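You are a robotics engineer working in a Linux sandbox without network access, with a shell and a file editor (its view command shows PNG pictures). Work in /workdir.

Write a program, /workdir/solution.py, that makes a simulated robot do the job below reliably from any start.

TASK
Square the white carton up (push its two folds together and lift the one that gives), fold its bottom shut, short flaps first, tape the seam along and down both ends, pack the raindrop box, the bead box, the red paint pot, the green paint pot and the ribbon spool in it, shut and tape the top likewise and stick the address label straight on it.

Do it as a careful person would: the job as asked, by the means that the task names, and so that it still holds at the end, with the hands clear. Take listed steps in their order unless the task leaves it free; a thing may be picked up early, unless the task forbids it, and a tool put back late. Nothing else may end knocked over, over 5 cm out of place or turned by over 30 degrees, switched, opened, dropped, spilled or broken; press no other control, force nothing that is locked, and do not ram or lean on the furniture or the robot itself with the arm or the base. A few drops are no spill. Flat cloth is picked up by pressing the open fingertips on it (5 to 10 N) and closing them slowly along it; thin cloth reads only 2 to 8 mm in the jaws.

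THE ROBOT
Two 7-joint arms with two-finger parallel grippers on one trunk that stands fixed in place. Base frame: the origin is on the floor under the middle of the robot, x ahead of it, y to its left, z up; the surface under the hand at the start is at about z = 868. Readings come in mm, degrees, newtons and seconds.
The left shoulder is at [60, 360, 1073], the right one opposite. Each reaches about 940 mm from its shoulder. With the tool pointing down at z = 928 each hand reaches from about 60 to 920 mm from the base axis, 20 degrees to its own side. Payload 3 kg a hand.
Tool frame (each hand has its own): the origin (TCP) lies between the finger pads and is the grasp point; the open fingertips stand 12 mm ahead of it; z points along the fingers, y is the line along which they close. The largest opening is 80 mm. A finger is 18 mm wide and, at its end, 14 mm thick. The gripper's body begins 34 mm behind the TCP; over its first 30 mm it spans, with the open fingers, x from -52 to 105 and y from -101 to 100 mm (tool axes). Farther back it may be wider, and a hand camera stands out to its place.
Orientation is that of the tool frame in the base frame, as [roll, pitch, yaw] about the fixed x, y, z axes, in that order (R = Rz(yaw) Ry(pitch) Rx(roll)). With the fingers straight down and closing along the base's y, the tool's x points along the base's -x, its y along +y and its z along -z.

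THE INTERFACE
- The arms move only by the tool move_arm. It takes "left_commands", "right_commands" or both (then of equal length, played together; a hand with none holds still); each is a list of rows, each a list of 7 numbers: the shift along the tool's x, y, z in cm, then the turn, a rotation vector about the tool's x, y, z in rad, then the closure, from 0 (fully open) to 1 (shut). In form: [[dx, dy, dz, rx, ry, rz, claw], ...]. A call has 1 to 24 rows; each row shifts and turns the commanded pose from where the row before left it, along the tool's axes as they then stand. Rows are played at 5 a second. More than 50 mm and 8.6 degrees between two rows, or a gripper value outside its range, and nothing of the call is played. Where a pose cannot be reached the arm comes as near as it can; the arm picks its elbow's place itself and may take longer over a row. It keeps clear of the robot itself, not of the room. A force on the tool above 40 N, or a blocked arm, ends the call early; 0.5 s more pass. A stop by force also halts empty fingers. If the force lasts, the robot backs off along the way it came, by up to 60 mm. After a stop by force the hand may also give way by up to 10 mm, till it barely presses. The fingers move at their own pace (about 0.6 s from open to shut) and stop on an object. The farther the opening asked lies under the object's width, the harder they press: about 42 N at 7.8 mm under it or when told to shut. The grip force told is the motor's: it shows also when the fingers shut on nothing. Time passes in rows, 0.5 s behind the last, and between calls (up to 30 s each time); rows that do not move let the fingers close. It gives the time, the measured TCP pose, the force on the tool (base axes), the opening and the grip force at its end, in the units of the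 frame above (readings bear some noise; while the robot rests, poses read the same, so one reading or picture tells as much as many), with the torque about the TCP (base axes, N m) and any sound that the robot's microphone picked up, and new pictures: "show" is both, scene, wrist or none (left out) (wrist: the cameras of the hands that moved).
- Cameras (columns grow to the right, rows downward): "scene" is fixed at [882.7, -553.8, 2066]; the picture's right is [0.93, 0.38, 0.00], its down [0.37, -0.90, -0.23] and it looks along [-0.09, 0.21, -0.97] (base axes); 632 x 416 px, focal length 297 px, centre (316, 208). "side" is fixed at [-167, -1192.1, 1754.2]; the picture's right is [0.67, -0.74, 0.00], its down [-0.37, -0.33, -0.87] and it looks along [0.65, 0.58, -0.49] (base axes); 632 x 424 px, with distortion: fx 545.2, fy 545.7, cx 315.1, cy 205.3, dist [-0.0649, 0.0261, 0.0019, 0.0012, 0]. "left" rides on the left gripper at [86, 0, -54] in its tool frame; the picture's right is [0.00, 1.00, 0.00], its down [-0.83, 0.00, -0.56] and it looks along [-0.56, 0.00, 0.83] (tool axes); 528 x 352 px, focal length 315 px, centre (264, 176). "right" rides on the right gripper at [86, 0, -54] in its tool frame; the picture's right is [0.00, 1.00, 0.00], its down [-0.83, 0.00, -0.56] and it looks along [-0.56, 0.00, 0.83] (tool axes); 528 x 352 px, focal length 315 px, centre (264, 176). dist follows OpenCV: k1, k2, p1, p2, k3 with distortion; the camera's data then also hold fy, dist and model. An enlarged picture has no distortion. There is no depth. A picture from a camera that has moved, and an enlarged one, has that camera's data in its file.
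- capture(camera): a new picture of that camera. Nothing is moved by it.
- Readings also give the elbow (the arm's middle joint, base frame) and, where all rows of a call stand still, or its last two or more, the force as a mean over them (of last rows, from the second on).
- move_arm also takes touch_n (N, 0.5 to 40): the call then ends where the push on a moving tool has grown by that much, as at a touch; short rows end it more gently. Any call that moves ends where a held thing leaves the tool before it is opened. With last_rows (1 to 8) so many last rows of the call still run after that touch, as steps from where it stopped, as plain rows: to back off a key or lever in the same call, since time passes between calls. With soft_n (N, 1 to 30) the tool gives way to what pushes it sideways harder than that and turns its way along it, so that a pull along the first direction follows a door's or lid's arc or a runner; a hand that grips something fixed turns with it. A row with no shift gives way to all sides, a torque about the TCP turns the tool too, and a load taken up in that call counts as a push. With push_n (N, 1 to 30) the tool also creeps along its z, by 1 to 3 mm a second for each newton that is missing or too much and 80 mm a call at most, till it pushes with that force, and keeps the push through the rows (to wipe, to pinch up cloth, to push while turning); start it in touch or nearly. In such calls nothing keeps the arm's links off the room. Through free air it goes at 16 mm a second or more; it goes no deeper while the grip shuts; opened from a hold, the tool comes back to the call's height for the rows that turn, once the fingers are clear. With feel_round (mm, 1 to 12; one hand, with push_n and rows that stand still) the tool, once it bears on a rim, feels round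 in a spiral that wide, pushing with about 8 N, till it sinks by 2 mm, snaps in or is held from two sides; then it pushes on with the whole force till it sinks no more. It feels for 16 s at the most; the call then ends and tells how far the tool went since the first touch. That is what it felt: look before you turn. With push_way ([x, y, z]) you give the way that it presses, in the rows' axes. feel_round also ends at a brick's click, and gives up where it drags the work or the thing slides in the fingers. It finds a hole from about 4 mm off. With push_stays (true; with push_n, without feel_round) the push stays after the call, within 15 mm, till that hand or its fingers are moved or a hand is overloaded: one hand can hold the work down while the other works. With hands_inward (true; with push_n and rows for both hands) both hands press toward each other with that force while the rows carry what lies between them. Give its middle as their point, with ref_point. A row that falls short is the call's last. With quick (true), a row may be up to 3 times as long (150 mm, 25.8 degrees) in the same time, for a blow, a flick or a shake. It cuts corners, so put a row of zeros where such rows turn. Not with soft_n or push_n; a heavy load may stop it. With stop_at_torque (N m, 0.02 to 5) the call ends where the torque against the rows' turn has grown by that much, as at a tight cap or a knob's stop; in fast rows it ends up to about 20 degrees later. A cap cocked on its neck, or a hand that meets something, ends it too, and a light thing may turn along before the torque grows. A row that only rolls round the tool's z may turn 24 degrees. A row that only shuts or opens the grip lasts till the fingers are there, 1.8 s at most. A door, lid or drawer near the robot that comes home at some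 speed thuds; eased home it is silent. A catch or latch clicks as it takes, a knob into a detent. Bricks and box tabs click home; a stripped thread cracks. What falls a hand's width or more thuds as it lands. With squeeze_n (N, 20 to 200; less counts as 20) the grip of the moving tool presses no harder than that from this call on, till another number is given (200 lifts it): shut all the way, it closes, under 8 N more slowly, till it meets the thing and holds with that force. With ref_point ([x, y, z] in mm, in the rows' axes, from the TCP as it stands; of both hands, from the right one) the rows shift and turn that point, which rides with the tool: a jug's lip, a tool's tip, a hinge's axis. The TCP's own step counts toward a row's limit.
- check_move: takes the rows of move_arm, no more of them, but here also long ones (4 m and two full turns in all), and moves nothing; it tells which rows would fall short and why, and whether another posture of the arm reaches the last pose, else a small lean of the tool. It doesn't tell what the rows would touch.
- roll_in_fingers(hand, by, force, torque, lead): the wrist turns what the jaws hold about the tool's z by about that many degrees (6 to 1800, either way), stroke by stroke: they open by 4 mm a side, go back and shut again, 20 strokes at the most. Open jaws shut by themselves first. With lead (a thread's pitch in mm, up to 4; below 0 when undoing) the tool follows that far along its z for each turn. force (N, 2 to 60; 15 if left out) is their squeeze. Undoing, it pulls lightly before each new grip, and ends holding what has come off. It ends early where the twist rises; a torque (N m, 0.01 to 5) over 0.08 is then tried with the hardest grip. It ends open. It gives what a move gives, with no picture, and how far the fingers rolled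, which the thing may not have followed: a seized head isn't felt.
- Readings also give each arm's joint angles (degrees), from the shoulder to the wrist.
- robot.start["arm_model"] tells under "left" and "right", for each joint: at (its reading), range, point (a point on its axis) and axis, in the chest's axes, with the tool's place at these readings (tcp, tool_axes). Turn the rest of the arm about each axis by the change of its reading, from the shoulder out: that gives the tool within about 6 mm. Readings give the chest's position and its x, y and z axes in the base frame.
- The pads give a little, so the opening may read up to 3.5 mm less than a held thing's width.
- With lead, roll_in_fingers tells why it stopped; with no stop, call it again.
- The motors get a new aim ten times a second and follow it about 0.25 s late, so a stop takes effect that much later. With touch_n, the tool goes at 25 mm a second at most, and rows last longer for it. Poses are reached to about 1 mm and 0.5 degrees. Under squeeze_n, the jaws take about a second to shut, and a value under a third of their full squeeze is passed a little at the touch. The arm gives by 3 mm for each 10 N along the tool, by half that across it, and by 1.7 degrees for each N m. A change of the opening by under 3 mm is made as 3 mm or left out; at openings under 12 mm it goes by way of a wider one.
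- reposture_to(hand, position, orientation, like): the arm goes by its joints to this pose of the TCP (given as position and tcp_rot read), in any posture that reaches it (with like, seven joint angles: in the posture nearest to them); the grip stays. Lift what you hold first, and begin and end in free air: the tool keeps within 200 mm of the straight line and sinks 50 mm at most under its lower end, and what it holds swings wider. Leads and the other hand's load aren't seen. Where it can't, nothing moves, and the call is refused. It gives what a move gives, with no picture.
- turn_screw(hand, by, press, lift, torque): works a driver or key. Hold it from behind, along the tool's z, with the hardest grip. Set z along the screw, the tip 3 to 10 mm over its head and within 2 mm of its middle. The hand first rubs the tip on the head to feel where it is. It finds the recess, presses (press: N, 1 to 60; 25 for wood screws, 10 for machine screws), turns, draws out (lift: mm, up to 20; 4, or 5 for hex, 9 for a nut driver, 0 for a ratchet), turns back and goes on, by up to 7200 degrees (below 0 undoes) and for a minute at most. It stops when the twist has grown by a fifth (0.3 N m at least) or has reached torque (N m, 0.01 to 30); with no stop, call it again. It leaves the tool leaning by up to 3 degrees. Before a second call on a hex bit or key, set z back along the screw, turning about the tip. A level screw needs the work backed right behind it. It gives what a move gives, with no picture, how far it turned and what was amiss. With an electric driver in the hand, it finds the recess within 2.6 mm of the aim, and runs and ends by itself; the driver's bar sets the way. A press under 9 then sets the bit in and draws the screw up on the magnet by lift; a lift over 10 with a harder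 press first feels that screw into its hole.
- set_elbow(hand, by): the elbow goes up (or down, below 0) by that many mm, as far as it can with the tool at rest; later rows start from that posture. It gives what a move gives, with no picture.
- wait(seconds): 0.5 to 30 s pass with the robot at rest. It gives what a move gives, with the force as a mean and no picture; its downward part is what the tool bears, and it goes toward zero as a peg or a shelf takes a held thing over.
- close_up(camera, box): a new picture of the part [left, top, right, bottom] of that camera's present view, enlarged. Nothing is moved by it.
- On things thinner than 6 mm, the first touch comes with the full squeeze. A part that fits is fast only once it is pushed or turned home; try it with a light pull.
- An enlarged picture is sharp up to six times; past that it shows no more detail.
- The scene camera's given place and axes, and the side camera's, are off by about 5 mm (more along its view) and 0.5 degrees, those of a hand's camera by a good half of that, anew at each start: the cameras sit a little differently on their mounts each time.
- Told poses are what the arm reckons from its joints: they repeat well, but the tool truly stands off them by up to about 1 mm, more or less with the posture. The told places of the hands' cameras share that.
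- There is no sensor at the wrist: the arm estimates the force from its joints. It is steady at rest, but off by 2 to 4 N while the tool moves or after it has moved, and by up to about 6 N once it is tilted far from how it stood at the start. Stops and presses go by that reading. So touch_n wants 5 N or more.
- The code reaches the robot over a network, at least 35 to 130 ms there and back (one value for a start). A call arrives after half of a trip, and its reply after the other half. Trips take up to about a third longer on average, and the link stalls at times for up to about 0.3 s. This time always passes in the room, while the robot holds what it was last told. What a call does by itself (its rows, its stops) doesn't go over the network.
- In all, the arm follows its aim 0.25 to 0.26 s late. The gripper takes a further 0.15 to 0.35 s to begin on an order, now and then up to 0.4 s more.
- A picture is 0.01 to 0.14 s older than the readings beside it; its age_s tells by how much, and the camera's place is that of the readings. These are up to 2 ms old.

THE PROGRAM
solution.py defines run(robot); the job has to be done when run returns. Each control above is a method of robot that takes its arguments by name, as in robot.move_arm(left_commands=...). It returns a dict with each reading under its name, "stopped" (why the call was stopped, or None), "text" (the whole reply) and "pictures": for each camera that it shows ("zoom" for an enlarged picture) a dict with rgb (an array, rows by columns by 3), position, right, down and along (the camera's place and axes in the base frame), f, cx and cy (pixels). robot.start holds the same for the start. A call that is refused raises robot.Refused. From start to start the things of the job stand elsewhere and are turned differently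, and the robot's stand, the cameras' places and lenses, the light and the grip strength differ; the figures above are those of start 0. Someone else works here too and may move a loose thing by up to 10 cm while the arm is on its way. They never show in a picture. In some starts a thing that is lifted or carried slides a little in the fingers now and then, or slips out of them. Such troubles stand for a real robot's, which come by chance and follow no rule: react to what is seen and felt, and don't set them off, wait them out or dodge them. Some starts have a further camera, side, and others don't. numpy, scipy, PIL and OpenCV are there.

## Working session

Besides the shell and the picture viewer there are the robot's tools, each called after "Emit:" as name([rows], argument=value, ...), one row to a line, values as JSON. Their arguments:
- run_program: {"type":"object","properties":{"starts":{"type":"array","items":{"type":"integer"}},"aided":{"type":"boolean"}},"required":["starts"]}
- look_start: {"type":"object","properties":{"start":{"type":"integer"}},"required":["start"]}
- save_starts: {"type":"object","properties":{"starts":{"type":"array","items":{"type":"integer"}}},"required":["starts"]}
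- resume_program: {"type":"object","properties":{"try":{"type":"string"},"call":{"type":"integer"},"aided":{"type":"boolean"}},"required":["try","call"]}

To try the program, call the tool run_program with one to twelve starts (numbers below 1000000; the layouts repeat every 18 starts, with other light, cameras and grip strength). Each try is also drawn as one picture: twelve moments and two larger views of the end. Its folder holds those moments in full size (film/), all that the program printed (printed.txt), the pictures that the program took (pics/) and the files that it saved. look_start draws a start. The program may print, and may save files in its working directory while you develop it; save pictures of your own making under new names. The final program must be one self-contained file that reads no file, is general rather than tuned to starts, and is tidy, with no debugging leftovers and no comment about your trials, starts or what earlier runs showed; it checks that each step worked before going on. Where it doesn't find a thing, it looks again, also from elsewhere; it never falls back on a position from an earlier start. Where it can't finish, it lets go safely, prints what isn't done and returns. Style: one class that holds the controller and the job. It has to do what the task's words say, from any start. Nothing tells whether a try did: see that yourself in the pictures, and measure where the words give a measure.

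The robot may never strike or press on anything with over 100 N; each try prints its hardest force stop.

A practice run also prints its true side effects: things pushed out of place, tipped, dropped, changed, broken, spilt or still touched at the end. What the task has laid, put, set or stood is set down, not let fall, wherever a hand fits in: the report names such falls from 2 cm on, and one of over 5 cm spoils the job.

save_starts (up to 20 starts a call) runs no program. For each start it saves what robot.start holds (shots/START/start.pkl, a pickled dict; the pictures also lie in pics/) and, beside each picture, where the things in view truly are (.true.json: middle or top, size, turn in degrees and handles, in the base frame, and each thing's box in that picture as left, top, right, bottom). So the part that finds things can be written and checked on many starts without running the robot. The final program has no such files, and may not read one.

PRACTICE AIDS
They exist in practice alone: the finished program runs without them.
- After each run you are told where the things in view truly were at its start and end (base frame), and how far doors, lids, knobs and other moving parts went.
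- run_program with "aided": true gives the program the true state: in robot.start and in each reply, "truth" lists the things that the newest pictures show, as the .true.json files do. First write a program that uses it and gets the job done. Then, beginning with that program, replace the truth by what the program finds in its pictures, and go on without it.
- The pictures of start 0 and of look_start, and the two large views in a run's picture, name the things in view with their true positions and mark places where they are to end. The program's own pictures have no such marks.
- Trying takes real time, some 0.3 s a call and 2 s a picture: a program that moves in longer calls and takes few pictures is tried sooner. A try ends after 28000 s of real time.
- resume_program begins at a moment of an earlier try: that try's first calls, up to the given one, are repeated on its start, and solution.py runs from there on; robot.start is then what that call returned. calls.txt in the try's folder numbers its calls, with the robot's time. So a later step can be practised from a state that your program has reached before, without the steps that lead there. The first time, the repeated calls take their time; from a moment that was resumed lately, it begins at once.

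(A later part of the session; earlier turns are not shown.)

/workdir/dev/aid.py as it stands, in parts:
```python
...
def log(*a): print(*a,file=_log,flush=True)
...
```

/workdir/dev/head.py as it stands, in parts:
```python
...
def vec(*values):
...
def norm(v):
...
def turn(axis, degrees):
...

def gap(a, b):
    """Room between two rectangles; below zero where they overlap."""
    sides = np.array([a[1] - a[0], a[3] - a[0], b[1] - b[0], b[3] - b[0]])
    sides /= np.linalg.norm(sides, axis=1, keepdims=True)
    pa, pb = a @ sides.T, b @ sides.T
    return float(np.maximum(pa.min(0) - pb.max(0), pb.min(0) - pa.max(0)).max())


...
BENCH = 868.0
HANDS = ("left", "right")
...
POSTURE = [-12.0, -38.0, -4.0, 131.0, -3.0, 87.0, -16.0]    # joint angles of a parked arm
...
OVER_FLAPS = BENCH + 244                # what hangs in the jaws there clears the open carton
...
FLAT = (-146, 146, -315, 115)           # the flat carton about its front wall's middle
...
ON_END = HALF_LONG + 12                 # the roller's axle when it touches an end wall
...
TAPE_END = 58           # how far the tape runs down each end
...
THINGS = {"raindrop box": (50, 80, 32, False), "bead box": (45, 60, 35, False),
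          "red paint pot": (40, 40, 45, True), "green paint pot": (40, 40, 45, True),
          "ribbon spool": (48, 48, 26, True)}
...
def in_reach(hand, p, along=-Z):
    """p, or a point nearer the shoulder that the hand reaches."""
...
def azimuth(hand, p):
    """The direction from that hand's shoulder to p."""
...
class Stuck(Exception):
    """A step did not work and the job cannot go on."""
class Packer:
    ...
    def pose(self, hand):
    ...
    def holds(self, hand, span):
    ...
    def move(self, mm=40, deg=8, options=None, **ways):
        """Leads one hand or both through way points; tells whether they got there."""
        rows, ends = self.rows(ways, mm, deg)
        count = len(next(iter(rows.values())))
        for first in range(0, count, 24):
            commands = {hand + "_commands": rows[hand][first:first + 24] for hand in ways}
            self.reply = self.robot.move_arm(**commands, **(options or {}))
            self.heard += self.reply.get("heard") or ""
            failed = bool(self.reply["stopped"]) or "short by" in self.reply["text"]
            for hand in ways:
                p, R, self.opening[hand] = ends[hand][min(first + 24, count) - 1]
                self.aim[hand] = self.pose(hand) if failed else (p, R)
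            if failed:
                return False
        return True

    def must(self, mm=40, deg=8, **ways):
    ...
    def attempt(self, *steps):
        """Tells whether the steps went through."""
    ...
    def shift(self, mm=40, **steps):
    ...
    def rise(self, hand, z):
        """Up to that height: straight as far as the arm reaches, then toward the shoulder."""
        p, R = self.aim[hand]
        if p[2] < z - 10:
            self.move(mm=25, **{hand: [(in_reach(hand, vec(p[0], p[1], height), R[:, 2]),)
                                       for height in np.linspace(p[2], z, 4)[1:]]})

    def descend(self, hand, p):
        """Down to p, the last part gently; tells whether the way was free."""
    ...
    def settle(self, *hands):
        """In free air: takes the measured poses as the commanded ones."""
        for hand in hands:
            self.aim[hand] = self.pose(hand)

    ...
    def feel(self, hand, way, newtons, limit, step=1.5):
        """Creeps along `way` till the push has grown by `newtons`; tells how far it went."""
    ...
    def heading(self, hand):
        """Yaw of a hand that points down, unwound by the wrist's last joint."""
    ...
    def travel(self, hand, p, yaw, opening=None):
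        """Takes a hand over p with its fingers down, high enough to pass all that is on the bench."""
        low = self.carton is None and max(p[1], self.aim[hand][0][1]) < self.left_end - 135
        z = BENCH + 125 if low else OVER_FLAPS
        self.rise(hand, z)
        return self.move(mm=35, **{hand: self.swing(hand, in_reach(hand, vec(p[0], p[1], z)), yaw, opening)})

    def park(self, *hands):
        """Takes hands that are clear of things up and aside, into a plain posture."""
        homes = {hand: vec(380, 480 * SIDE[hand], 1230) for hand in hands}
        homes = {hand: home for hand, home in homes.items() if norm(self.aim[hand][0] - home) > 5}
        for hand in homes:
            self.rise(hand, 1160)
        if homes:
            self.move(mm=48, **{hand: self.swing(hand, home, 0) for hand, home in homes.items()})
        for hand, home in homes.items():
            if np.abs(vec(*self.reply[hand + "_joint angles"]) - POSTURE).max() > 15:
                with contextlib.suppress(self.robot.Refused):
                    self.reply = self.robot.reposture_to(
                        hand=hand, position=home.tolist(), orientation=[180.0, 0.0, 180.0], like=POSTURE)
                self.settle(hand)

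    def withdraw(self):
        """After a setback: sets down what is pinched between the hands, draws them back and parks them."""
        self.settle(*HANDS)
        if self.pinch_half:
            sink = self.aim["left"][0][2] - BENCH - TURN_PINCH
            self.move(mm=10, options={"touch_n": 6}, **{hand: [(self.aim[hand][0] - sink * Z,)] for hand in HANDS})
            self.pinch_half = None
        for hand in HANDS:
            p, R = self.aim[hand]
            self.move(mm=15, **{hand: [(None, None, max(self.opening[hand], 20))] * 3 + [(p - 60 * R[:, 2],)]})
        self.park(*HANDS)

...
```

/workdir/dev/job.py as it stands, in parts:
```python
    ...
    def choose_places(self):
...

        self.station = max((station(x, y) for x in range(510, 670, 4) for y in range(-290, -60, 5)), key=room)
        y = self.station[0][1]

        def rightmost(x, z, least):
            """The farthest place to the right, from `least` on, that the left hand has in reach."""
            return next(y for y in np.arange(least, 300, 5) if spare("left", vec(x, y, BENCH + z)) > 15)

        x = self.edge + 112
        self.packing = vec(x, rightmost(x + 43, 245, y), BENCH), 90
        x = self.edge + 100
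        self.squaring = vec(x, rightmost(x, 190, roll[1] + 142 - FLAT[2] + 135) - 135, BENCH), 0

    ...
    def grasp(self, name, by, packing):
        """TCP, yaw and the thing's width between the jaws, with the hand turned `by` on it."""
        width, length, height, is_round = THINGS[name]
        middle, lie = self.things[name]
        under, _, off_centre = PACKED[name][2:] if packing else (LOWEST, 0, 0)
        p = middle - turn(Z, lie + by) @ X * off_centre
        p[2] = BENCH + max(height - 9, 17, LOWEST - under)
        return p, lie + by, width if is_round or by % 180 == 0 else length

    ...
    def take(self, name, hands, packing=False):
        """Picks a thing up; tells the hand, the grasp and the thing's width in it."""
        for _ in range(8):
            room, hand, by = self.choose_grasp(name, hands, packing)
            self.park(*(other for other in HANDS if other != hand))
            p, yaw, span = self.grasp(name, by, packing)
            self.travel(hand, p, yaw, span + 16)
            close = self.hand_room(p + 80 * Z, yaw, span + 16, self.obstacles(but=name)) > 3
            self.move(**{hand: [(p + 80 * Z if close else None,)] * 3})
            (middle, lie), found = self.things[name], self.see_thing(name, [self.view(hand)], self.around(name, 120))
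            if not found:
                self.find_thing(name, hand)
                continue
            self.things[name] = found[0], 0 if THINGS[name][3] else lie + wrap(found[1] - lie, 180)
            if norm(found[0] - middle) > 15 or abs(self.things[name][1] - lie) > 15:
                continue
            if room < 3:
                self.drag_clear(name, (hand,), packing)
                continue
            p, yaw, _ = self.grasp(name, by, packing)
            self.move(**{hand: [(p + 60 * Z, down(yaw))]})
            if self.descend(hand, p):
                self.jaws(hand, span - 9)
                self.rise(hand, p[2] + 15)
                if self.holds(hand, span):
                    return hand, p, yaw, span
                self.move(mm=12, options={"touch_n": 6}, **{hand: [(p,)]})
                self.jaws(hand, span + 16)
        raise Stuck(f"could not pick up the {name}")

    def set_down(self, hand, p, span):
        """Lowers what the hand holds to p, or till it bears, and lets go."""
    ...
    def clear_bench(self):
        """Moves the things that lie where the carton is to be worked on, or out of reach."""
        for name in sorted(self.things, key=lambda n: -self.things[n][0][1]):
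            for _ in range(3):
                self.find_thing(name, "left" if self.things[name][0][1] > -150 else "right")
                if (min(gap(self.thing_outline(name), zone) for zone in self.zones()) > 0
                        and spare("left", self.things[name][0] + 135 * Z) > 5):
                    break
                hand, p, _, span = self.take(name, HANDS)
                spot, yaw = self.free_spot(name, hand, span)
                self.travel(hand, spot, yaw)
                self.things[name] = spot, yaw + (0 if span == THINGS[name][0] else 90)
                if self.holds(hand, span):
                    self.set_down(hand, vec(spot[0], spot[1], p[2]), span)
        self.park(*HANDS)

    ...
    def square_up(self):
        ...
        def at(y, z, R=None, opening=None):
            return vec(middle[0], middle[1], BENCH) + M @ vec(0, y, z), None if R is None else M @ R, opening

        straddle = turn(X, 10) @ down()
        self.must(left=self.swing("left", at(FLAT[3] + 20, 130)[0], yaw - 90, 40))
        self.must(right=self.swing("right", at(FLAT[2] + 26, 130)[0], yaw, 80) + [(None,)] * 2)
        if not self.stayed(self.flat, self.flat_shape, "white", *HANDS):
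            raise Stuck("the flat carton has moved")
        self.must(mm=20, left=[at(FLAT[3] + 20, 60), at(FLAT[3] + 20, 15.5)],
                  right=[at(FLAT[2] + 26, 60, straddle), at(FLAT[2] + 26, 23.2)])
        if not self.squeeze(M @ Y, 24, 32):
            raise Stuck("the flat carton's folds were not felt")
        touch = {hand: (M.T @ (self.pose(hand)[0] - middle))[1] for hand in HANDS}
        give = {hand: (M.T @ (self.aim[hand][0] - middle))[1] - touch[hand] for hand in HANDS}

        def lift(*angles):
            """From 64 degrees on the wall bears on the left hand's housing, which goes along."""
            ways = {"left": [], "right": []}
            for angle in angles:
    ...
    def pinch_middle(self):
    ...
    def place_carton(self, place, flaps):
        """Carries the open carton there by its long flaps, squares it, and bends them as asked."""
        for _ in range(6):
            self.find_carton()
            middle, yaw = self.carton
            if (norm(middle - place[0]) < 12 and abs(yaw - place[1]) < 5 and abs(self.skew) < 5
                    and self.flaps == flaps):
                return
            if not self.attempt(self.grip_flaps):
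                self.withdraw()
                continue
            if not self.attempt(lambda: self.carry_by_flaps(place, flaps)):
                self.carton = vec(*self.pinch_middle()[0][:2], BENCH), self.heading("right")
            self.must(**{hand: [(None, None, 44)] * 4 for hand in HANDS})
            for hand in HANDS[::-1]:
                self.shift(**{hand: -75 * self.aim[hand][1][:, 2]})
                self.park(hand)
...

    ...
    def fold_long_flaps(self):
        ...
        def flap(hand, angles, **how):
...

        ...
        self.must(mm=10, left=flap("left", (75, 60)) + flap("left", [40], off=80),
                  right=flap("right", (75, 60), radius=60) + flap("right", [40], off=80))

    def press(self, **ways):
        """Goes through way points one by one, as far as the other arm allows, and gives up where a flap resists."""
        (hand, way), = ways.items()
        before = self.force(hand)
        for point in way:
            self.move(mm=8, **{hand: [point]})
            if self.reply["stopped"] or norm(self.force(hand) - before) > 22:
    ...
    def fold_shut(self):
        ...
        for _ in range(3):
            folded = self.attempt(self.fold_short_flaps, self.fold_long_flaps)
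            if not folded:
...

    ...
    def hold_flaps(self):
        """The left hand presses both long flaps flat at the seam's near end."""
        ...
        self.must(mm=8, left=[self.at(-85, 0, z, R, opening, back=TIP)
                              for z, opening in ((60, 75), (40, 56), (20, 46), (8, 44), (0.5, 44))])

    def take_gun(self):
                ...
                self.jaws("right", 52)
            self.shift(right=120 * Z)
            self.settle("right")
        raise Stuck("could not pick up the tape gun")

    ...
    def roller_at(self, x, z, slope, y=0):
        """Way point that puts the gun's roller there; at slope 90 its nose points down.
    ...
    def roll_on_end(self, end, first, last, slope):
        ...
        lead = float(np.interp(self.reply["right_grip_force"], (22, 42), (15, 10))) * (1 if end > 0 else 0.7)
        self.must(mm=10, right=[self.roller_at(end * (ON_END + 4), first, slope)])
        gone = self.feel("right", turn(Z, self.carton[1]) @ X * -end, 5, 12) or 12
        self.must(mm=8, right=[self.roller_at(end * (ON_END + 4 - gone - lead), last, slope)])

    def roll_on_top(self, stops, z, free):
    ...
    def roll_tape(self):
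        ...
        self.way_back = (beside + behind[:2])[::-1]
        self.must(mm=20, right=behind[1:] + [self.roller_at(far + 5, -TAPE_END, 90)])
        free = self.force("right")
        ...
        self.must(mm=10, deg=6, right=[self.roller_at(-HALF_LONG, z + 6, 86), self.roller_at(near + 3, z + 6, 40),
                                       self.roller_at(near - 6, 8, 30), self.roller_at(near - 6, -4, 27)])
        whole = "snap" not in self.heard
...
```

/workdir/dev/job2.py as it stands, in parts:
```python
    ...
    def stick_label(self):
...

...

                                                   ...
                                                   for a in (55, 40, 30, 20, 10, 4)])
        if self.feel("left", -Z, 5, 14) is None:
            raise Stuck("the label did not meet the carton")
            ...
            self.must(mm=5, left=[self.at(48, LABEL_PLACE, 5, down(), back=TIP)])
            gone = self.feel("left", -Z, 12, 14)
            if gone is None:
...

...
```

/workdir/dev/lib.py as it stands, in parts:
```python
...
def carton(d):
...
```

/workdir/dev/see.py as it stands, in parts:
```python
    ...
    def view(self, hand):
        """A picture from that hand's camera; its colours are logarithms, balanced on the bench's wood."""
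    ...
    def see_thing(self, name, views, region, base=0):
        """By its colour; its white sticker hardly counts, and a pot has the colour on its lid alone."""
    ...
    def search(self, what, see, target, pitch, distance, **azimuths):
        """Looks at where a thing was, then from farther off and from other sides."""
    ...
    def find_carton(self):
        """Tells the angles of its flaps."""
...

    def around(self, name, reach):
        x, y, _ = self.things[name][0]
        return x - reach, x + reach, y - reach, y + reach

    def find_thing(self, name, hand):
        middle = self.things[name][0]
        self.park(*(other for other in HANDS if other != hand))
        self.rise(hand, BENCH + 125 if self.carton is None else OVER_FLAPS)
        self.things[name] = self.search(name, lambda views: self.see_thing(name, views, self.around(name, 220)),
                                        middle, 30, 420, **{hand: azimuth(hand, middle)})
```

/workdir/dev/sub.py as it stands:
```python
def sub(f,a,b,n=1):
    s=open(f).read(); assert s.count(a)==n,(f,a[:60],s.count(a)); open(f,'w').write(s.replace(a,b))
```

View /workdir/pics/s.png

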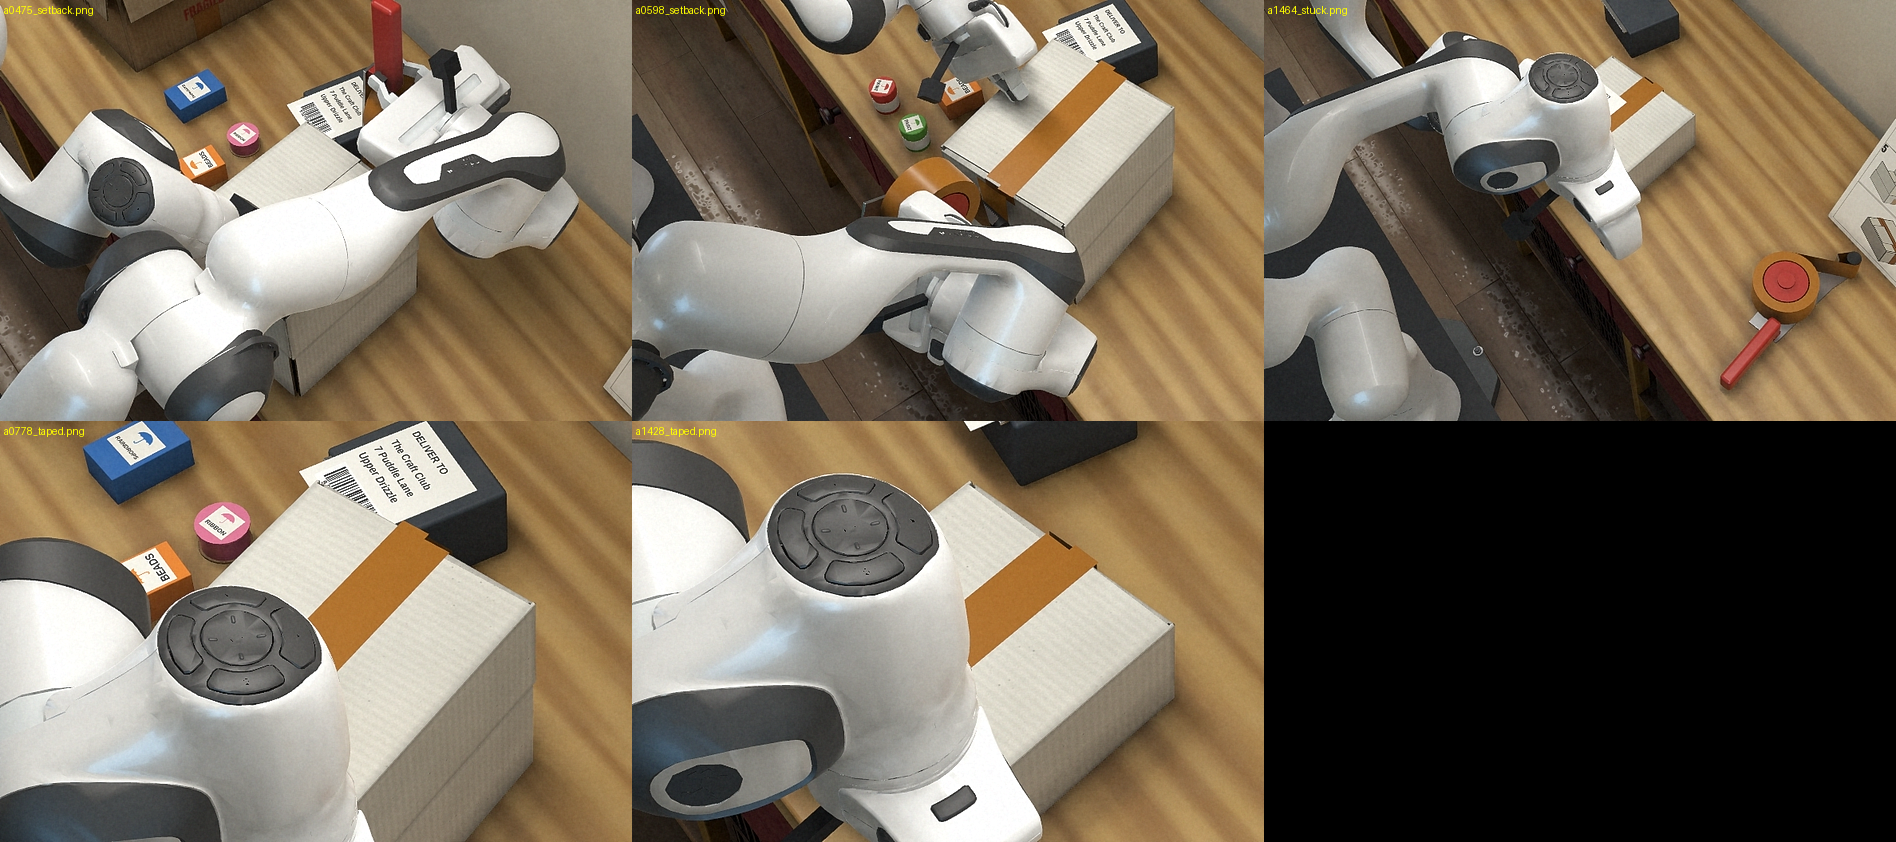

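```bash
cd /workdir/dev; ./G 072_start19 shut tape | cut -c1-200 | tail -32 | grep -v "search\.\|park"; grep -n "STOP" ../runs/072_start19/log.txt | cut -c1-260; sed -n '1,3p' ../runs/072_start19/calls.txt; awk '$2>470 && $2<477' ../runs/072_start19/calls.txt | cut -c1-400;  grep -h "roll_on_end" ../runs/072_start2[0-4]/log.txt | sed 's/ \+/ /g' | cut -c1-110 | awk '{print}' | grep -v "feel" | head -70
```

```text
384 attempt.fold_short_flaps R[664 -183 1167] F[2 1 6] w0 | C[558 -93 1014] y-170 t90 lb18 fb-15 bb-15 lw87 rb53
385 fold_short_flaps.press R[649 -186 1159] F[2 -1 6] w0 | C[558 -94 1014] y-170 t90 lb28 fb-15 bb-15 lw87 rb53
386 fold_short_flaps.press R[628 -189 1144] F[0 1 9] w0 | C[558 -95 1014] y-170 t90 lb44 fb-15 bb-15 lw87 rb53
388 fold_short_flaps.press R[612 -192 1121] F[1 -2 2] w0 | C[560 -97 1014] y-170 t90 lb61 fb-15 bb-15 lw87 rb53
389 fold_short_flaps.press R[602 -194 1096] F[1 -1 4] w0 | C[561 -97 1014] y-169 t90 lb76 fb-15 bb-15 lw87 rb53
390 fold_short_flaps.press R[599 -195 1071] F[1 -3 5] w0 | C[559 -96 1014] y-170 t90 lb91 fb-15 bb-15 lw88 rb66
392 fold_short_flaps.press R[601 -194 1049] F[0 0 6] w0 | C[559 -96 1014] y-170 t90 lb107 fb-15 bb-15 lw88 rb80
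394 attempt.fold_short_flaps R[628 -190 1193] F[2 -1 2] w0 | C[561 -95 1014] y-170 t90 lb54 fb-15 bb-15 lw88 rb53
396 attempt.fold_short_flaps R[580 -199 1152] F[1 -1 0] w80 
399 attempt.fold_short_flaps R[581 -198 1073] F[1 -1 3] w56 | C[555 -95 1014] y-170 t90 lb90 fb-15 bb-15 lw88 rb90
403 attempt.fold_long_flaps L[488 -59 1126] F[-1 -2 -1] w0 
404 fold_long_flaps.press L[494 -92 1135] F[-2 -1 -2] w0 | C[555 -96 1016] y-170 t91 lb90 bb-15 lw88 rb91
406 fold_long_flaps.press L[498 -110 1135] F[-5 1 -2] w0 | C[555 -97 1016] y-170 t91 lb90 fb13 bb-15 lw88 rb91
407 fold_long_flaps.press L[501 -129 1133] F[-2 2 1] w0 | C[555 -103 1014] y-169 t90 lb90 fb24 bb-15 lw88 rb90
408 fold_long_flaps.press L[505 -146 1126] F[-2 2 3] w0 | C[555 -103 1014] y-169 t90 lb90 fb38 bb-15 lw88 rb90
409 fold_long_flaps.press L[508 -160 1114] F[0 0 5] w0 | C[555 -103 1014] y-169 t90 lb90 fb52 bb-15 lw88 rb90
412 attempt.fold_long_flaps R[589 -245 1221] F[0 -1 0] w0 | C[555 -103 1014] y-169 t90 lb89 fb52 bb-15 lw88 rb86
414 fold_long_flaps.press L[510 -168 1100] F[-1 0 7] w0 | C[555 -102 1014] y-169 t90 lb89 fb69 bb-15 lw88 rb88
415 fold_long_flaps.press L[510 -172 1079] F[0 -1 6] w0 | C[555 -101 1014] y-169 t90 lb90 fb90 bb-15 lw88 rb90
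420 attempt.fold_long_flaps R[627 -340 1126] F[1 -4 0] w0 
421 fold_long_flaps.press R[621 -307 1124] F[1 -6 3] w0 | C[554 -101 1014] y-169 t90 lb90 fb90 bb4 lw88 rb90
422 fold_long_flaps.press R[618 -288 1123] F[3 -6 1] w0 | C[554 -100 1014] y-169 t90 lb90 fb90 bb20 lw88 rb90
424 fold_long_flaps.press R[615 -267 1119] F[4 -6 2] w0 | C[552 -97 1015] y-168 t90 lb90 fb90 bb36 lw88 rb90
425 fold_long_flaps.press R[610 -250 1106] F[4 -5 6] w0 | C[552 -97 1014] y-168 t90 lb90 fb90 bb55 lw88 rb90
426 fold_long_flaps.press R[609 -243 1093] F[1 -4 7] w0 | C[552 -97 1014] y-168 t90 lb90 fb90 bb72 lw88 rb90
427 fold_long_flaps.press R[609 -240 1078] F[0 -5 8] w0 | C[552 -97 1014] y-168 t90 lb90 fb90 bb90 lw88 rb90
431 attempt.fold_long_flaps L[492 -80 1179] F[-1 -3 0] w0 R[623 -318 1178] F[1 -1 1] w0 | C[551 -96 1014] y-168 t90 lb89 fb53 bb45 lw88 rb89
SEE carton 2 [-0.8 -4.8 0.7] (array([571.3, -200.3]), 12.7)
SKEW -1.8 [49.8 45.2] C[551 -96 1014] y-168 t90 lb89 fb53 bb45 lw88 rb89
291:475 roll_tape.roll_on_end R[ 733 -163 1182] F[ 1 -3 -5] w22 STOP stopped in row 1 (left hand): the arm was blocked (hand on something outside); t | C[ 552  -90 1014] y-169 t90 lb90 fb89 bb88 lw88 rb90
373:598 roll_tape.roll_on_end R[ 296 -244 1127] F[ 2 -3 -5] w22 STOP stopped in row 6 (right hand): the force on the tool passed its limit at 41 N (t | C[ 557  -81 1014] y-162 t90 lb90 fb90 bb90 lw88 rb90
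1 1.2 s move_arm
2 4.2 s move_arm
3 8.1 s move_arm
285 472.2 s move_arm
286 474.2 s move_arm
287 474.9 s move_arm
288 475.0 s close_up
289 476.3 s move_arm
432 roll_tape.roll_on_end R[ 738 -153 1185] F[ 0 0 -3] w22 | C[ 551 -88 1014] y-167 t90 lb90 fb88 bb87 lw88 rb
440 roll_tape.roll_on_end R[ 714 -159 1244] F[ 6 1 -4] w22 heard=rip | C[ 542 -88 1016] y-165 t90 lb90 fb89 bb
478 roll_tape.roll_on_end R[ 298 -261 1153] F[-5 -1 -3] w22 heard=rip | C[ 543 -87 1014] y-165 t90 lb90 fb90 b
484 roll_tape.roll_on_end R[ 312 -257 1112] F[-8 -1 -1] w23 heard=rip | C[ 545 -86 1014] y-165 t90 lb90 fb90 b
1041 roll_tape.roll_on_end R[ 746 -163 1086] F[-1 0 -4] w22 | C[556 -89 915] y10 t90 lb90 fb90 bb90 lw88 rb90 
1048 roll_tape.roll_on_end R[ 725 -166 1145] F[ 4 1 -3] w23 heard=rip, snap, rip | C[556 -89 915] y10 t90 lb90
1085 roll_tape.roll_on_end R[ 301 -245 1058] F[-1 -1 -4] w22 | C[556 -89 915] y10 t90 lb90 fb90 bb90 lw88 rb90
1088 roll_tape.roll_on_end R[ 310 -242 1016] F[-9 -3 -1] w23 heard=rip, snap, rip | C[556 -89 915] y10 t90 lb9
431 roll_tape.roll_on_end R[ 715 -195 1182] F[-2 -1 -5] w22 | C[ 533 -128 1014] y-169 t90 bb90 rb90 lb90 fb90 
436 roll_tape.roll_on_end R[ 700 -199 1240] F[ 5 0 -5] w23 heard=rip | C[ 532 -129 1016] y-169 t90 bb90 rb90 l
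470 roll_tape.roll_on_end R[ 273 -291 1155] F[ 0 -1 -4] w22 | C[ 534 -129 1014] y-169 t90 bb90 rb90 lb90 fb90 
475 roll_tape.roll_on_end R[ 284 -288 1114] F[-9 -2 -2] w22 heard=rip | C[ 534 -129 1014] y-168 t90 bb90 rb90 
1135 roll_tape.roll_on_end R[ 716 -194 1086] F[ 0 -2 -6] w22 | C[ 527 -126 915] y11 t90 bb90 rb90 lb90 fb90 lw
1141 roll_tape.roll_on_end R[ 697 -197 1146] F[ 6 2 -5] w23 heard=snap, rip | C[ 526 -127 915] y11 t90 bb90 rb
1176 roll_tape.roll_on_end R[ 272 -282 1057] F[ 0 0 -4] w22 | C[ 526 -127 915] y11 t90 bb90 rb90 lb90 fb90 lw8
1181 roll_tape.roll_on_end R[ 284 -280 1015] F[-8 -2 -1] w23 heard=rip, snap, rip | C[ 526 -127 915] y11 t90 b
459 roll_tape.roll_on_end R[ 716 -198 1182] F[-2 1 -5] w22 | C[ 534 -121 1014] y-170 t90 lb90 fb89 bb88 lw88 r
464 roll_tape.roll_on_end R[ 697 -201 1241] F[ 4 0 -8] w23 | C[ 527 -120 1014] y-168 t90 lb90 fb89 bb88 lw88 r
544 roll_tape.roll_on_end R[ 712 -186 1182] F[-4 0 -5] w22 | C[ 528 -119 1014] y-167 t90 lb90 fb90 bb89 lw88 r
547 roll_tape.roll_on_end R[ 696 -190 1242] F[ 3 2 -7] w23 heard=rip | C[ 527 -120 1016] y-167 t90 lb90 fb89 b
581 roll_tape.roll_on_end R[ 269 -282 1154] F[-1 0 -5] w22 | C[ 528 -120 1014] y-167 t90 lb90 fb90 bb90 lw88 r
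587 roll_tape.roll_on_end R[ 284 -278 1113] F[-8 -1 -2] w23 heard=rip | C[ 529 -120 1014] y-167 t90 lb90 fb90 
1183 roll_tape.roll_on_end R[ 720 -188 1084] F[ 0 1 -5] w22 | C[ 532 -126 915] y13 t90 lb90 fb90 bb90 lw88 rb9
1192 roll_tape.roll_on_end R[ 696 -194 1143] F[ 5 1 -8] w24 heard=rip, snap, rip | C[ 532 -126 915] y13 t90 lb
1224 roll_tape.roll_on_end R[ 281 -292 1057] F[-2 -1 -3] w22 | C[ 532 -126 915] y13 t90 lb90 fb90 bb90 lw88 rb
1230 roll_tape.roll_on_end R[ 296 -288 1016] F[-7 -2 -2] w24 heard=rip, snap, rip | C[ 532 -126 915] y13 t90 l
509 roll_tape.roll_on_end R[ 700 -156 1184] F[-2 -1 -4] w22 | C[ 516 -96 1014] y-166 t90 bb90 rb90 lb90 fb90 l
514 roll_tape.roll_on_end R[ 684 -162 1243] F[ 5 2 -4] w23 heard=rip | C[ 513 -97 1017] y-166 t90 bb90 rb90 lb
552 roll_tape.roll_on_end R[ 263 -270 1156] F[-3 1 -2] w22 | C[ 516 -96 1014] y-166 t90 bb90 rb90 lb90 fb90 lw
558 roll_tape.roll_on_end R[ 276 -265 1115] F[-12 -2 2] w23 heard=rip | C[ 516 -96 1014] y-166 t90 bb90 rb90 l
389 roll_tape.roll_on_end R[ 702 -54 1184] F[-6 4 0] w22 | C[ 512 -6 1014] y-162 t90 lw88 lb90 fb90 bb90 rb90
395 roll_tape.roll_on_end R[ 686 -60 1243] F[4 6 0] w22 heard=rip | C[ 510 -7 1016] y-162 t90 lw88 lb90 fb90 b
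431 roll_tape.roll_on_end R[ 273 -195 1154] F[-5 5 0] w22 | C[ 512 -6 1014] y-162 t90 lw88 lb90 fb90 bb90 rb90
436 roll_tape.roll_on_end R[ 284 -191 1113] F[-16 1 3] w22 heard=rip | C[ 514 -4 1014] y-161 t90 lw88 lb90 fb9
969 roll_tape.roll_on_end R[ 703 -60 1085] F[-5 3 0] w22 | C[510 -15 915] y17 t90 lw88 lt90 ft90 lb90 bt90 fb9
974 roll_tape.roll_on_end R[ 689 -64 1144] F[2 6 0] w22 heard=rip, snap, rip | C[510 -15 915] y17 t90 lw88 lt9
1010 roll_tape.roll_on_end R[ 274 -198 1056] F[-6 3 -1] w22 | C[511 -15 915] y17 t90 lw88 lt90 ft90 lb90 bt90 
1017 roll_tape.roll_on_end R[ 286 -194 1014] F[-18 0 3] w22 heard=rip, snap, rip | C[511 -15 915] y17 t90 lw88
```

```bash
cd /workdir/dev; cat > t2.py <<'E'
import re,glob,sys,numpy as np,math
for r in sorted(sum((glob.glob(f'/workdir/runs/{a}*') for a in sys.argv[1:]),[])):
    est=None; last=None; out=[]; prev=''
    def rel():
        x,y,yaw,lw=last; e=est; up=last_up
        yaw=e[2]+((yaw-e[2]+90)%180-90); sk=(lw-90)*(1 if up else -1)
        d=np.array([math.cos(math.radians(yaw+90+sk)),math.sin(math.radians(yaw+90+sk))]); q=np.array([x,y]); c=q-d*np.sign(d@(q-e[:2]))*101.7
        a=math.radians(e[2]); v=c-e[:2]; return f"({v@[math.cos(a),math.sin(a)]:4.0f},{v@[-math.sin(a),math.cos(a)]:4.0f},{yaw-e[2]:3.0f})"
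    for l in open(r+'/log.txt'):
        m=re.search(r'SEE carton.*array\(\[ *([-\d.]+), +([-\d.]+) *\]\), ([-\d.]+)',l)
        if m: est=np.array([float(x) for x in m.groups()])
        m=re.search(r'\| C\[ *(-?\d+) +(-?\d+) +(\d+)\] y(-?\d+).* lw(\d+)',l)
        if m: last=[float(m.group(i)) for i in(1,2,4,5)]; last_up=int(m.group(3))>960
        w=l.split()[1] if len(l.split())>1 else ''
        if 'hold_flaps' in w and 'hold_flaps' not in prev: out.append('\n  before'+rel())
        if 'hold_flaps' in w and 'hold_flaps' in prev: out.append('held'+rel()+re.search(r'F\[[^\]]*\]',l).group(0))
        if 'roll_on_top' in w and 'feel' in prev and ' R[' in l: out.append('top'+rel())
        if 'does not stick' in l: out.append('NOSTICK')
        prev=w
    print(r[-11:],' '.join(out))
E
python3 t2.py 072 071 070 068 067
```

```text
067_start17 
068_start18 
  before(  -2,   1, -1) held(  -0,   2, -1)F[ 0  1 11] top(  -0,   2, -1) top(  -1,   1, -1) 
  before(  -1,  -1,  0) held(   1,   1,  0)F[-1  4 12] top(  -1,  -0,  0) top(  -2,  -0, -1)
068_start19 
068_start20 
  before(  -5,  -1,  2) held(  -8,   1,  1)F[-1  0 12] top(  -8,  -0,  1) top(  -5,  -1,  1) 
  before(  -3,   7,  0) held(  -1,   8,  0)F[-3  5 15] top(  -1,   8,  0) top(  -1,   8,  0)
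068_start21 
  before(  -1,   1, -1) held(  -1,   6, -2)F[-1  1  6] top(  -4,   7, -1) top(  -4,   7, -1) 
  before(   0,  -1,  0) held(  -0,   1, -1)F[0 3 9] top(  -1,   1, -1) top(  -1,   1, -1)
070_start17 
071_start19 
071_start20 
  before(  -3,   4, -1) held(  -5,   6, -2)F[-2  0 14] top(  -5,   5, -2) top(  -3,   6, -2)
071_start21 
  before(  -1,  -0, -0) held(  -0,   3, -0)F[ 1 -1 13] top(  -0,   3, -0) top(   1,   1, -0) 
  before(   1,  -0, -0) held(   0,   1, -1)F[1 0 7] top(  -1,   2, -1) top(   0,   1, -1)
071_start22 
  before(  -0,   2, -0) held(  -0,   2, -0)F[ 4  2 15] top(  -0,   2, -0) top(   2,   2, -0) 
  before(  -1,   2, -1) held(  -1,   2, -1)F[ 2  0 13] top(  -1,   2, -1) top(  -1,   2, -1)
071_start23 
071_start24 
  before(  -3,   1, -0) held(  -2,   2, -0)F[ 2  1 18] top(  -2,   2, -0) top(  -2,   2, -0)
072_start19 
  before(  -2,   5, -1) held(  -1,  10, -2)F[-1 -1  9] 
  before(  -3,   4,  0) held(  -3,   4,  0)F[ 0 -1  7] top(  -9,   7,  1) top(  -9,   6,  1) 
  before(  -3,   4,  1) held(  -3,   4,  1)F[ 0 -1  9] top(  -4,   4,  1) top(  -4,   4,  1) 
  before(  -1,   2,  0) held(  -1,   2,  0)F[-1 -3  7] top(  -4,   1, -1) top(  -4,   1, -1)
072_start20 
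  before(  -4,   5, -1) held(  -2,   7, -1)F[-1 -1  7] top(  -6,  11,  1) top(  -6,  10,  1) 
  before(  -2,   4, -0) held(  -1,   5, -0)F[-3  0 11] top(  -1,   5, -0) top(  -1,   5, -0)
072_start21 
  before(  -0,   0, -0) held(  -2,   3, -1)F[-1 -1 10] top(  -2,   3, -1) top(  -2,   2, -1) 
  before( -54, -22,-77) held( -53, -21,-78)F[-1  3  8] top( -54, -20,-78) top( -54, -20,-78)
072_start22 
  before(  -0,   3, -0) held(  -1,  12, -2)F[1 4 8] NOSTICK 
  before(  -0,   2, -0) held(   1,   2,  1)F[0 2 7] top(   1,   1,  1) top(   1,   1,  1) 
  before(   1,   1, -0) held(   2,   2, -0)F[ 3  3 10] top(   2,   2, -0) top(   2,   2, -0)
072_start23 
  before(  -0,   0,  0) held(  -0,   4, -0)F[-2 -1 16] top(   1,   4, -0) top(   1,   4, -0)
072_start24 
  before(  -5,   3,  3) held(  -5,   7,  2)F[2 0 9] top(  -5,   6,  2) top(  -5,   6,  2) 
  before(   2,   1,  0) held(  -0,   1, -1)F[ 0  1 14] top(  -0,   1, -1) top(  -0,   1, -1)
```

```bash
cd /workdir/dev; for s in 19 20 21; do ./G 072_start$s label | grep -A12 "stick_label" | head -9 | cut -c1-150; grep -B2 -A14 "stick_label.feel" ../runs/072_start$s/log.txt | grep "stick_label.feel" | head -12 | sed 's/ \+/ /g' | cut -d'|' -f1 | cut -d' ' -f3- | tr '\n' ';'; echo; done
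```

```text
1451 put_label_on.stick_label L[554 -147 1106] F[0 -1 0] w0 
1456 put_label_on.stick_label L[512 -154 1001] F[-2 -1 1] w0 | C[550 -95 915] y10 t90 lb90 fb90 bb90 lw88 lt90 ft90 bt90 rb90 rt90
1464 stick_label.feel L[512 -154 988] F[-1 -2 5] w0 
STUCK label the label did not meet the carton
L[ 512 -155 1000] F[-1 -1 1] w0 ;L[ 512 -155 999] F[-1 -1 1] w0 ;L[ 512 -154 997] F[-2 -1 0] w0 ;L[ 512 -155 995] F[-2 -1 1] w0 ;L[ 512 -155 994] F[-2 -1 1] w0 ;L[ 513 -155 992] F[-2 -1 1] w0 ;L[ 512 -155 990] F[-2 -1 0] w0 ;L[ 512 -155 989] F[-2 -2 0] w0 ;L[ 512 -154 988] F[-1 -3 2] w0 ;L[ 512 -154 988] F[-1 -2 5] w0 ;
1189 put_label_on.stick_label L[532 -202 1104] F[-2 -1 1] w0 
1195 put_label_on.stick_label L[489 -209 1000] F[-3 0 3] w0 
1202 stick_label.feel L[490 -210 986] F[-3 -1 6] w0 
STUCK label the label did not meet the carton
L[ 489 -210 998] F[-3 0 3] w0 ;L[ 490 -209 996] F[-2 -1 2] w0 ;L[ 489 -210 996] F[-2 0 2] w0 ;L[ 489 -210 993] F[-3 0 3] w0 ;L[ 489 -209 992] F[-2 -1 2] w0 ;L[ 489 -210 991] F[-2 -1 2] w0 ;L[ 489 -210 989] F[-2 -2 3] w0 ;L[ 489 -210 988] F[-2 -2 3] w0 ;L[ 490 -210 986] F[-3 -1 4] w0 ;L[ 490 -210 986] F[-3 -1 6] w0 ;
1280 put_label_on.stick_label L[499 -227 1103] F[-2 2 0] w0 
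1286 put_label_on.stick_label L[457 -235 999] F[-2 0 0] w0 
1293 stick_label.feel L[457 -235 988] F[-2 5 8] w0 | C[499 -175 915] y10 t90 bb90 rb90 lb90 fb90 lw88 lt90 ft90 bt90 rt90
1295 stick_label.jaws L[457 -235 988] F[-2 3 0] w12 
1298 put_label_on.stick_label L[419 -243 997] F[0 1 -1] w12 | C[499 -175 915] y11 t90 bb90 rb90 lb90 fb90 lw88 lt90 ft90 bt90 rt90
1302 put_label_on.stick_label L[556 -216 1011] F[2 0 0] w54 
1303 put_label_on.stick_label L[556 -216 985] F[1 1 0] w54 
1304 put_label_on.stick_label L[556 -216 978] F[0 0 2] w54 
1310 stick_label.feel L[555 -216 975] F[-2 3 14] w54 
L[ 457 -235 997] F[-1 0 1] w0 ;L[ 458 -235 996] F[-3 1 1] w0 ;L[ 457 -235 995] F[-3 0 1] w0 ;L[ 457 -235 993] F[-3 0 0] w0 ;L[ 457 -235 992] F[-2 1 1] w0 ;L[ 458 -234 990] F[-1 2 -2] w0 ;L[ 458 -235 989] F[-2 4 1] w0 ;L[ 458 -235 988] F[-1 3 4] w0 ;L[ 458 -235 988] F[-2 4 5] w0 ;L[ 457 -235 988] F[-2 5 8] w0 ;L[ 556 -216 977] F[0 1 1] w54 ;L[ 556 -216 975] F[1 0 0] w54 ;
```

```bash
cd /workdir/dev
cat > t1.py <<'E'
from sub import sub
sub('head.py','''            for hand in ways:
                p, R, self.opening[hand] = ends[hand][min(first + 24, count) - 1]
                self.aim[hand] = self.pose(hand) if failed else (p, R)
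            if failed:
                return False
''','''            for hand in ways:
                p, R, self.opening[hand] = ends[hand][min(first + 24, count) - 1]
                self.aim[hand] = p, R
            if failed:
                self.settle(*(HANDS if self.reply["stopped"] else ways))
                return False
''')
sub('head.py','''        p, R = self.aim[hand]
        if p[2] < z - 10:
            self.move(mm=25, **{hand: [(in_reach(hand, vec(p[0], p[1], height), R[:, 2]),)
                                       for height in np.linspace(p[2], z, 4)[1:]]})
''','''        p, R = self.aim[hand]
        way = [(in_reach(hand, vec(p[0], p[1], height), R[:, 2]),) for height in np.linspace(p[2], z, 4)[1:]]
        return p[2] > z - 10 or self.move(mm=25, **{hand: way})
''')
sub('head.py','''        self.rise(hand, z)
        return self.move(mm=35''','''        if not self.rise(hand, z) and self.reply["stopped"]:
            return False
        return self.move(mm=35''')
sub('head.py','''        """In free air: takes the measured poses as the commanded ones."""''','''        """Takes the measured poses as the commanded ones, as the robot does after a stop."""''')
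sub('head.py','''                        hand=hand, position=home.tolist(), orientation=[180.0, 0.0, 180.0], like=POSTURE)
                self.settle(hand)
''','''                        hand=hand, position=home.tolist(), orientation=[180.0, 0.0, 180.0], like=POSTURE)
                self.settle(hand)
            elif norm(self.pose(hand)[0] - self.aim[hand][0]) > 2.5:
                self.settle(hand)
''')
sub('head.py','''        self.settle(*HANDS)
        if self.pinch_half:''','''        if self.pinch_half:''')
sub('job.py','''        x = self.edge + 112
''','''        x = max(self.edge + 112, 505)
''')
sub('job.py','''                self.things[name] = spot, yaw + (0 if span == THINGS[name][0] else 90)
                if self.holds(hand, span):
                    self.set_down(hand, vec(spot[0], spot[1], p[2]), span)
''','''                if self.holds(hand, span):
                    self.set_down(hand, vec(spot[0], spot[1], p[2]), span)
                self.things[name] = vec(*self.aim[hand][0][:2], BENCH), yaw + (0 if span == THINGS[name][0] else 90)
''')
sub('job.py','''        self.must(mm=20, left=[at(FLAT[3] + 20, 60), at(FLAT[3] + 20, 15.5)],
                  right=[at(FLAT[2] + 26, 60, straddle), at(FLAT[2] + 26, 23.2)])
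''','''        self.must(mm=20, left=[at(FLAT[3] + 20, 70)], right=[at(FLAT[2] + 26, 70, straddle)])
        if not (self.descend("left", at(FLAT[3] + 20, 15.5)[0]) and self.descend("right", at(FLAT[2] + 26, 23.2)[0])):
            raise Stuck("something is in the way at the flat carton's folds")
''')
sub('job.py','''        for _ in range(6):
            self.find_carton()
            middle, yaw = self.carton
            if (norm(middle - place[0]) < 12 and abs(yaw - place[1]) < 5 and abs(self.skew) < 5
                    and self.flaps == flaps):''','''        for slack in (1, 1, 1, 1.5, 2, 2):
            self.find_carton()
            middle, yaw = self.carton
            if (norm(middle - place[0]) < 12 * slack and abs(yaw - place[1]) < 5 * slack and abs(self.skew) < 5
                    and self.flaps == flaps):''')
sub('job.py','''                self.carton = vec(*self.pinch_middle()[0][:2], BENCH), self.heading("right")
''','''                self.carton = vec(*self.pinch_middle()[0][:2], BENCH), self.heading("right")
                self.move(mm=4, options={"touch_n": 8}, **{hand: [(self.aim[hand][0] - 12 * Z,)] for hand in HANDS})
''')
sub('job.py','''                  right=flap("right", (75, 60), radius=60) + flap("right", [40], off=80))
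''','''                  right=flap("right", (75, 60), radius=60) + flap("right", [40], off=80))

    def even_flaps(self):
        """Presses both long flaps once, so that they rest alike and the carton stays when they are held."""
        self.park("right")
        self.hold_flaps()
        self.shift(mm=20, left=100 * Z)
''')
sub('job.py','''self.attempt(self.fold_short_flaps, self.fold_long_flaps)''','''self.attempt(self.fold_short_flaps, self.fold_long_flaps, self.even_flaps)''')
sub('job.py','''                              for z, opening in ((60, 75), (40, 56), (20, 46), (8, 44), (0.5, 44))])
''','''                              for z, opening in ((60, 75), (40, 56), (20, 46), (8, 44), (4, 44))])
        if not self.feel("left", -Z, 12, 12, step=1):
            raise Stuck("the flaps were not felt")
''')
sub('job.py','''        self.must(mm=10, right=[self.roller_at(end * (ON_END + 4), first, slope)])
        gone = self.feel("right", turn(Z, self.carton[1]) @ X * -end, 5, 12) or 12
        self.must(mm=8, right=[self.roller_at(end * (ON_END + 4 - gone - lead), last, slope)])
''','''        self.must(mm=10, right=[self.roller_at(end * (ON_END + 9), first, slope)])
        gone = self.feel("right", turn(Z, self.carton[1]) @ X * -end, 5, 18) or 18
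        self.must(mm=8, right=[self.roller_at(end * (ON_END + 9 - gone - lead), last, slope)])
''')
sub('job.py','''self.roller_at(far + 5, -TAPE_END, 90)])''','''self.roller_at(far + 9, -TAPE_END, 90)])''')
sub('job.py','''self.roller_at(near - 6, 8, 30), self.roller_at(near - 6, -4, 27)])''','''self.roller_at(near - 8, 8, 30), self.roller_at(near - 9, -4, 27)])''')
sub('job.py','''            self.shift(right=120 * Z)
            self.settle("right")
''','''            self.shift(right=120 * Z)
''')
sub('job2.py','''if self.feel("left", -Z, 5, 14) is None:''','''if self.feel("left", -Z, 5, 24) is None:''')
sub('job2.py','''gone = self.feel("left", -Z, 12, 14)''','''gone = self.feel("left", -Z, 12, 18)''')
sub('see.py','''        middle = self.things[name][0]
        self.park(*(other for other in HANDS if other != hand))
        self.rise(hand, BENCH + 125 if self.carton is None else OVER_FLAPS)
        self.things[name] = self.search(name, lambda views: self.see_thing(name, views, self.around(name, 220)),
                                        middle, 30, 420, **{hand: azimuth(hand, middle)})
''','''        """Looks where it was, then along the bench."""
        self.park(*(other for other in HANDS if other != hand))
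        self.rise(hand, BENCH + 125 if self.carton is None else OVER_FLAPS)
        for middle in [self.things[name][0]] + [vec(self.edge + 180, y, BENCH) for y in (200, -100)]:
            with contextlib.suppress(Stuck):
                self.things[name] = self.search(name, lambda views: self.see_thing(name, views, around(middle, 220)),
                                                middle, 30, 420, **{hand: azimuth(hand, middle)})
                return
        raise Stuck(f"could not find the {name}")
''')
sub('see.py','''    def around(self, name, reach):
        x, y, _ = self.things[name][0]
        return x - reach, x + reach, y - reach, y + reach

''','')
sub('job.py','''            (middle, lie), found = self.things[name], self.see_thing(name, [self.view(hand)], self.around(name, 120))
''','''            middle, lie = self.things[name]
            found = self.see_thing(name, [self.view(hand)], around(middle, 120))
''')
sub('head.py','''def gap(a, b):''','''def around(p, reach):
    return p[0] - reach, p[0] + reach, p[1] - reach, p[1] + reach


def gap(a, b):''')
E
python3 t1.py; python3 b.py Dev label
```

```text
(no output)
```

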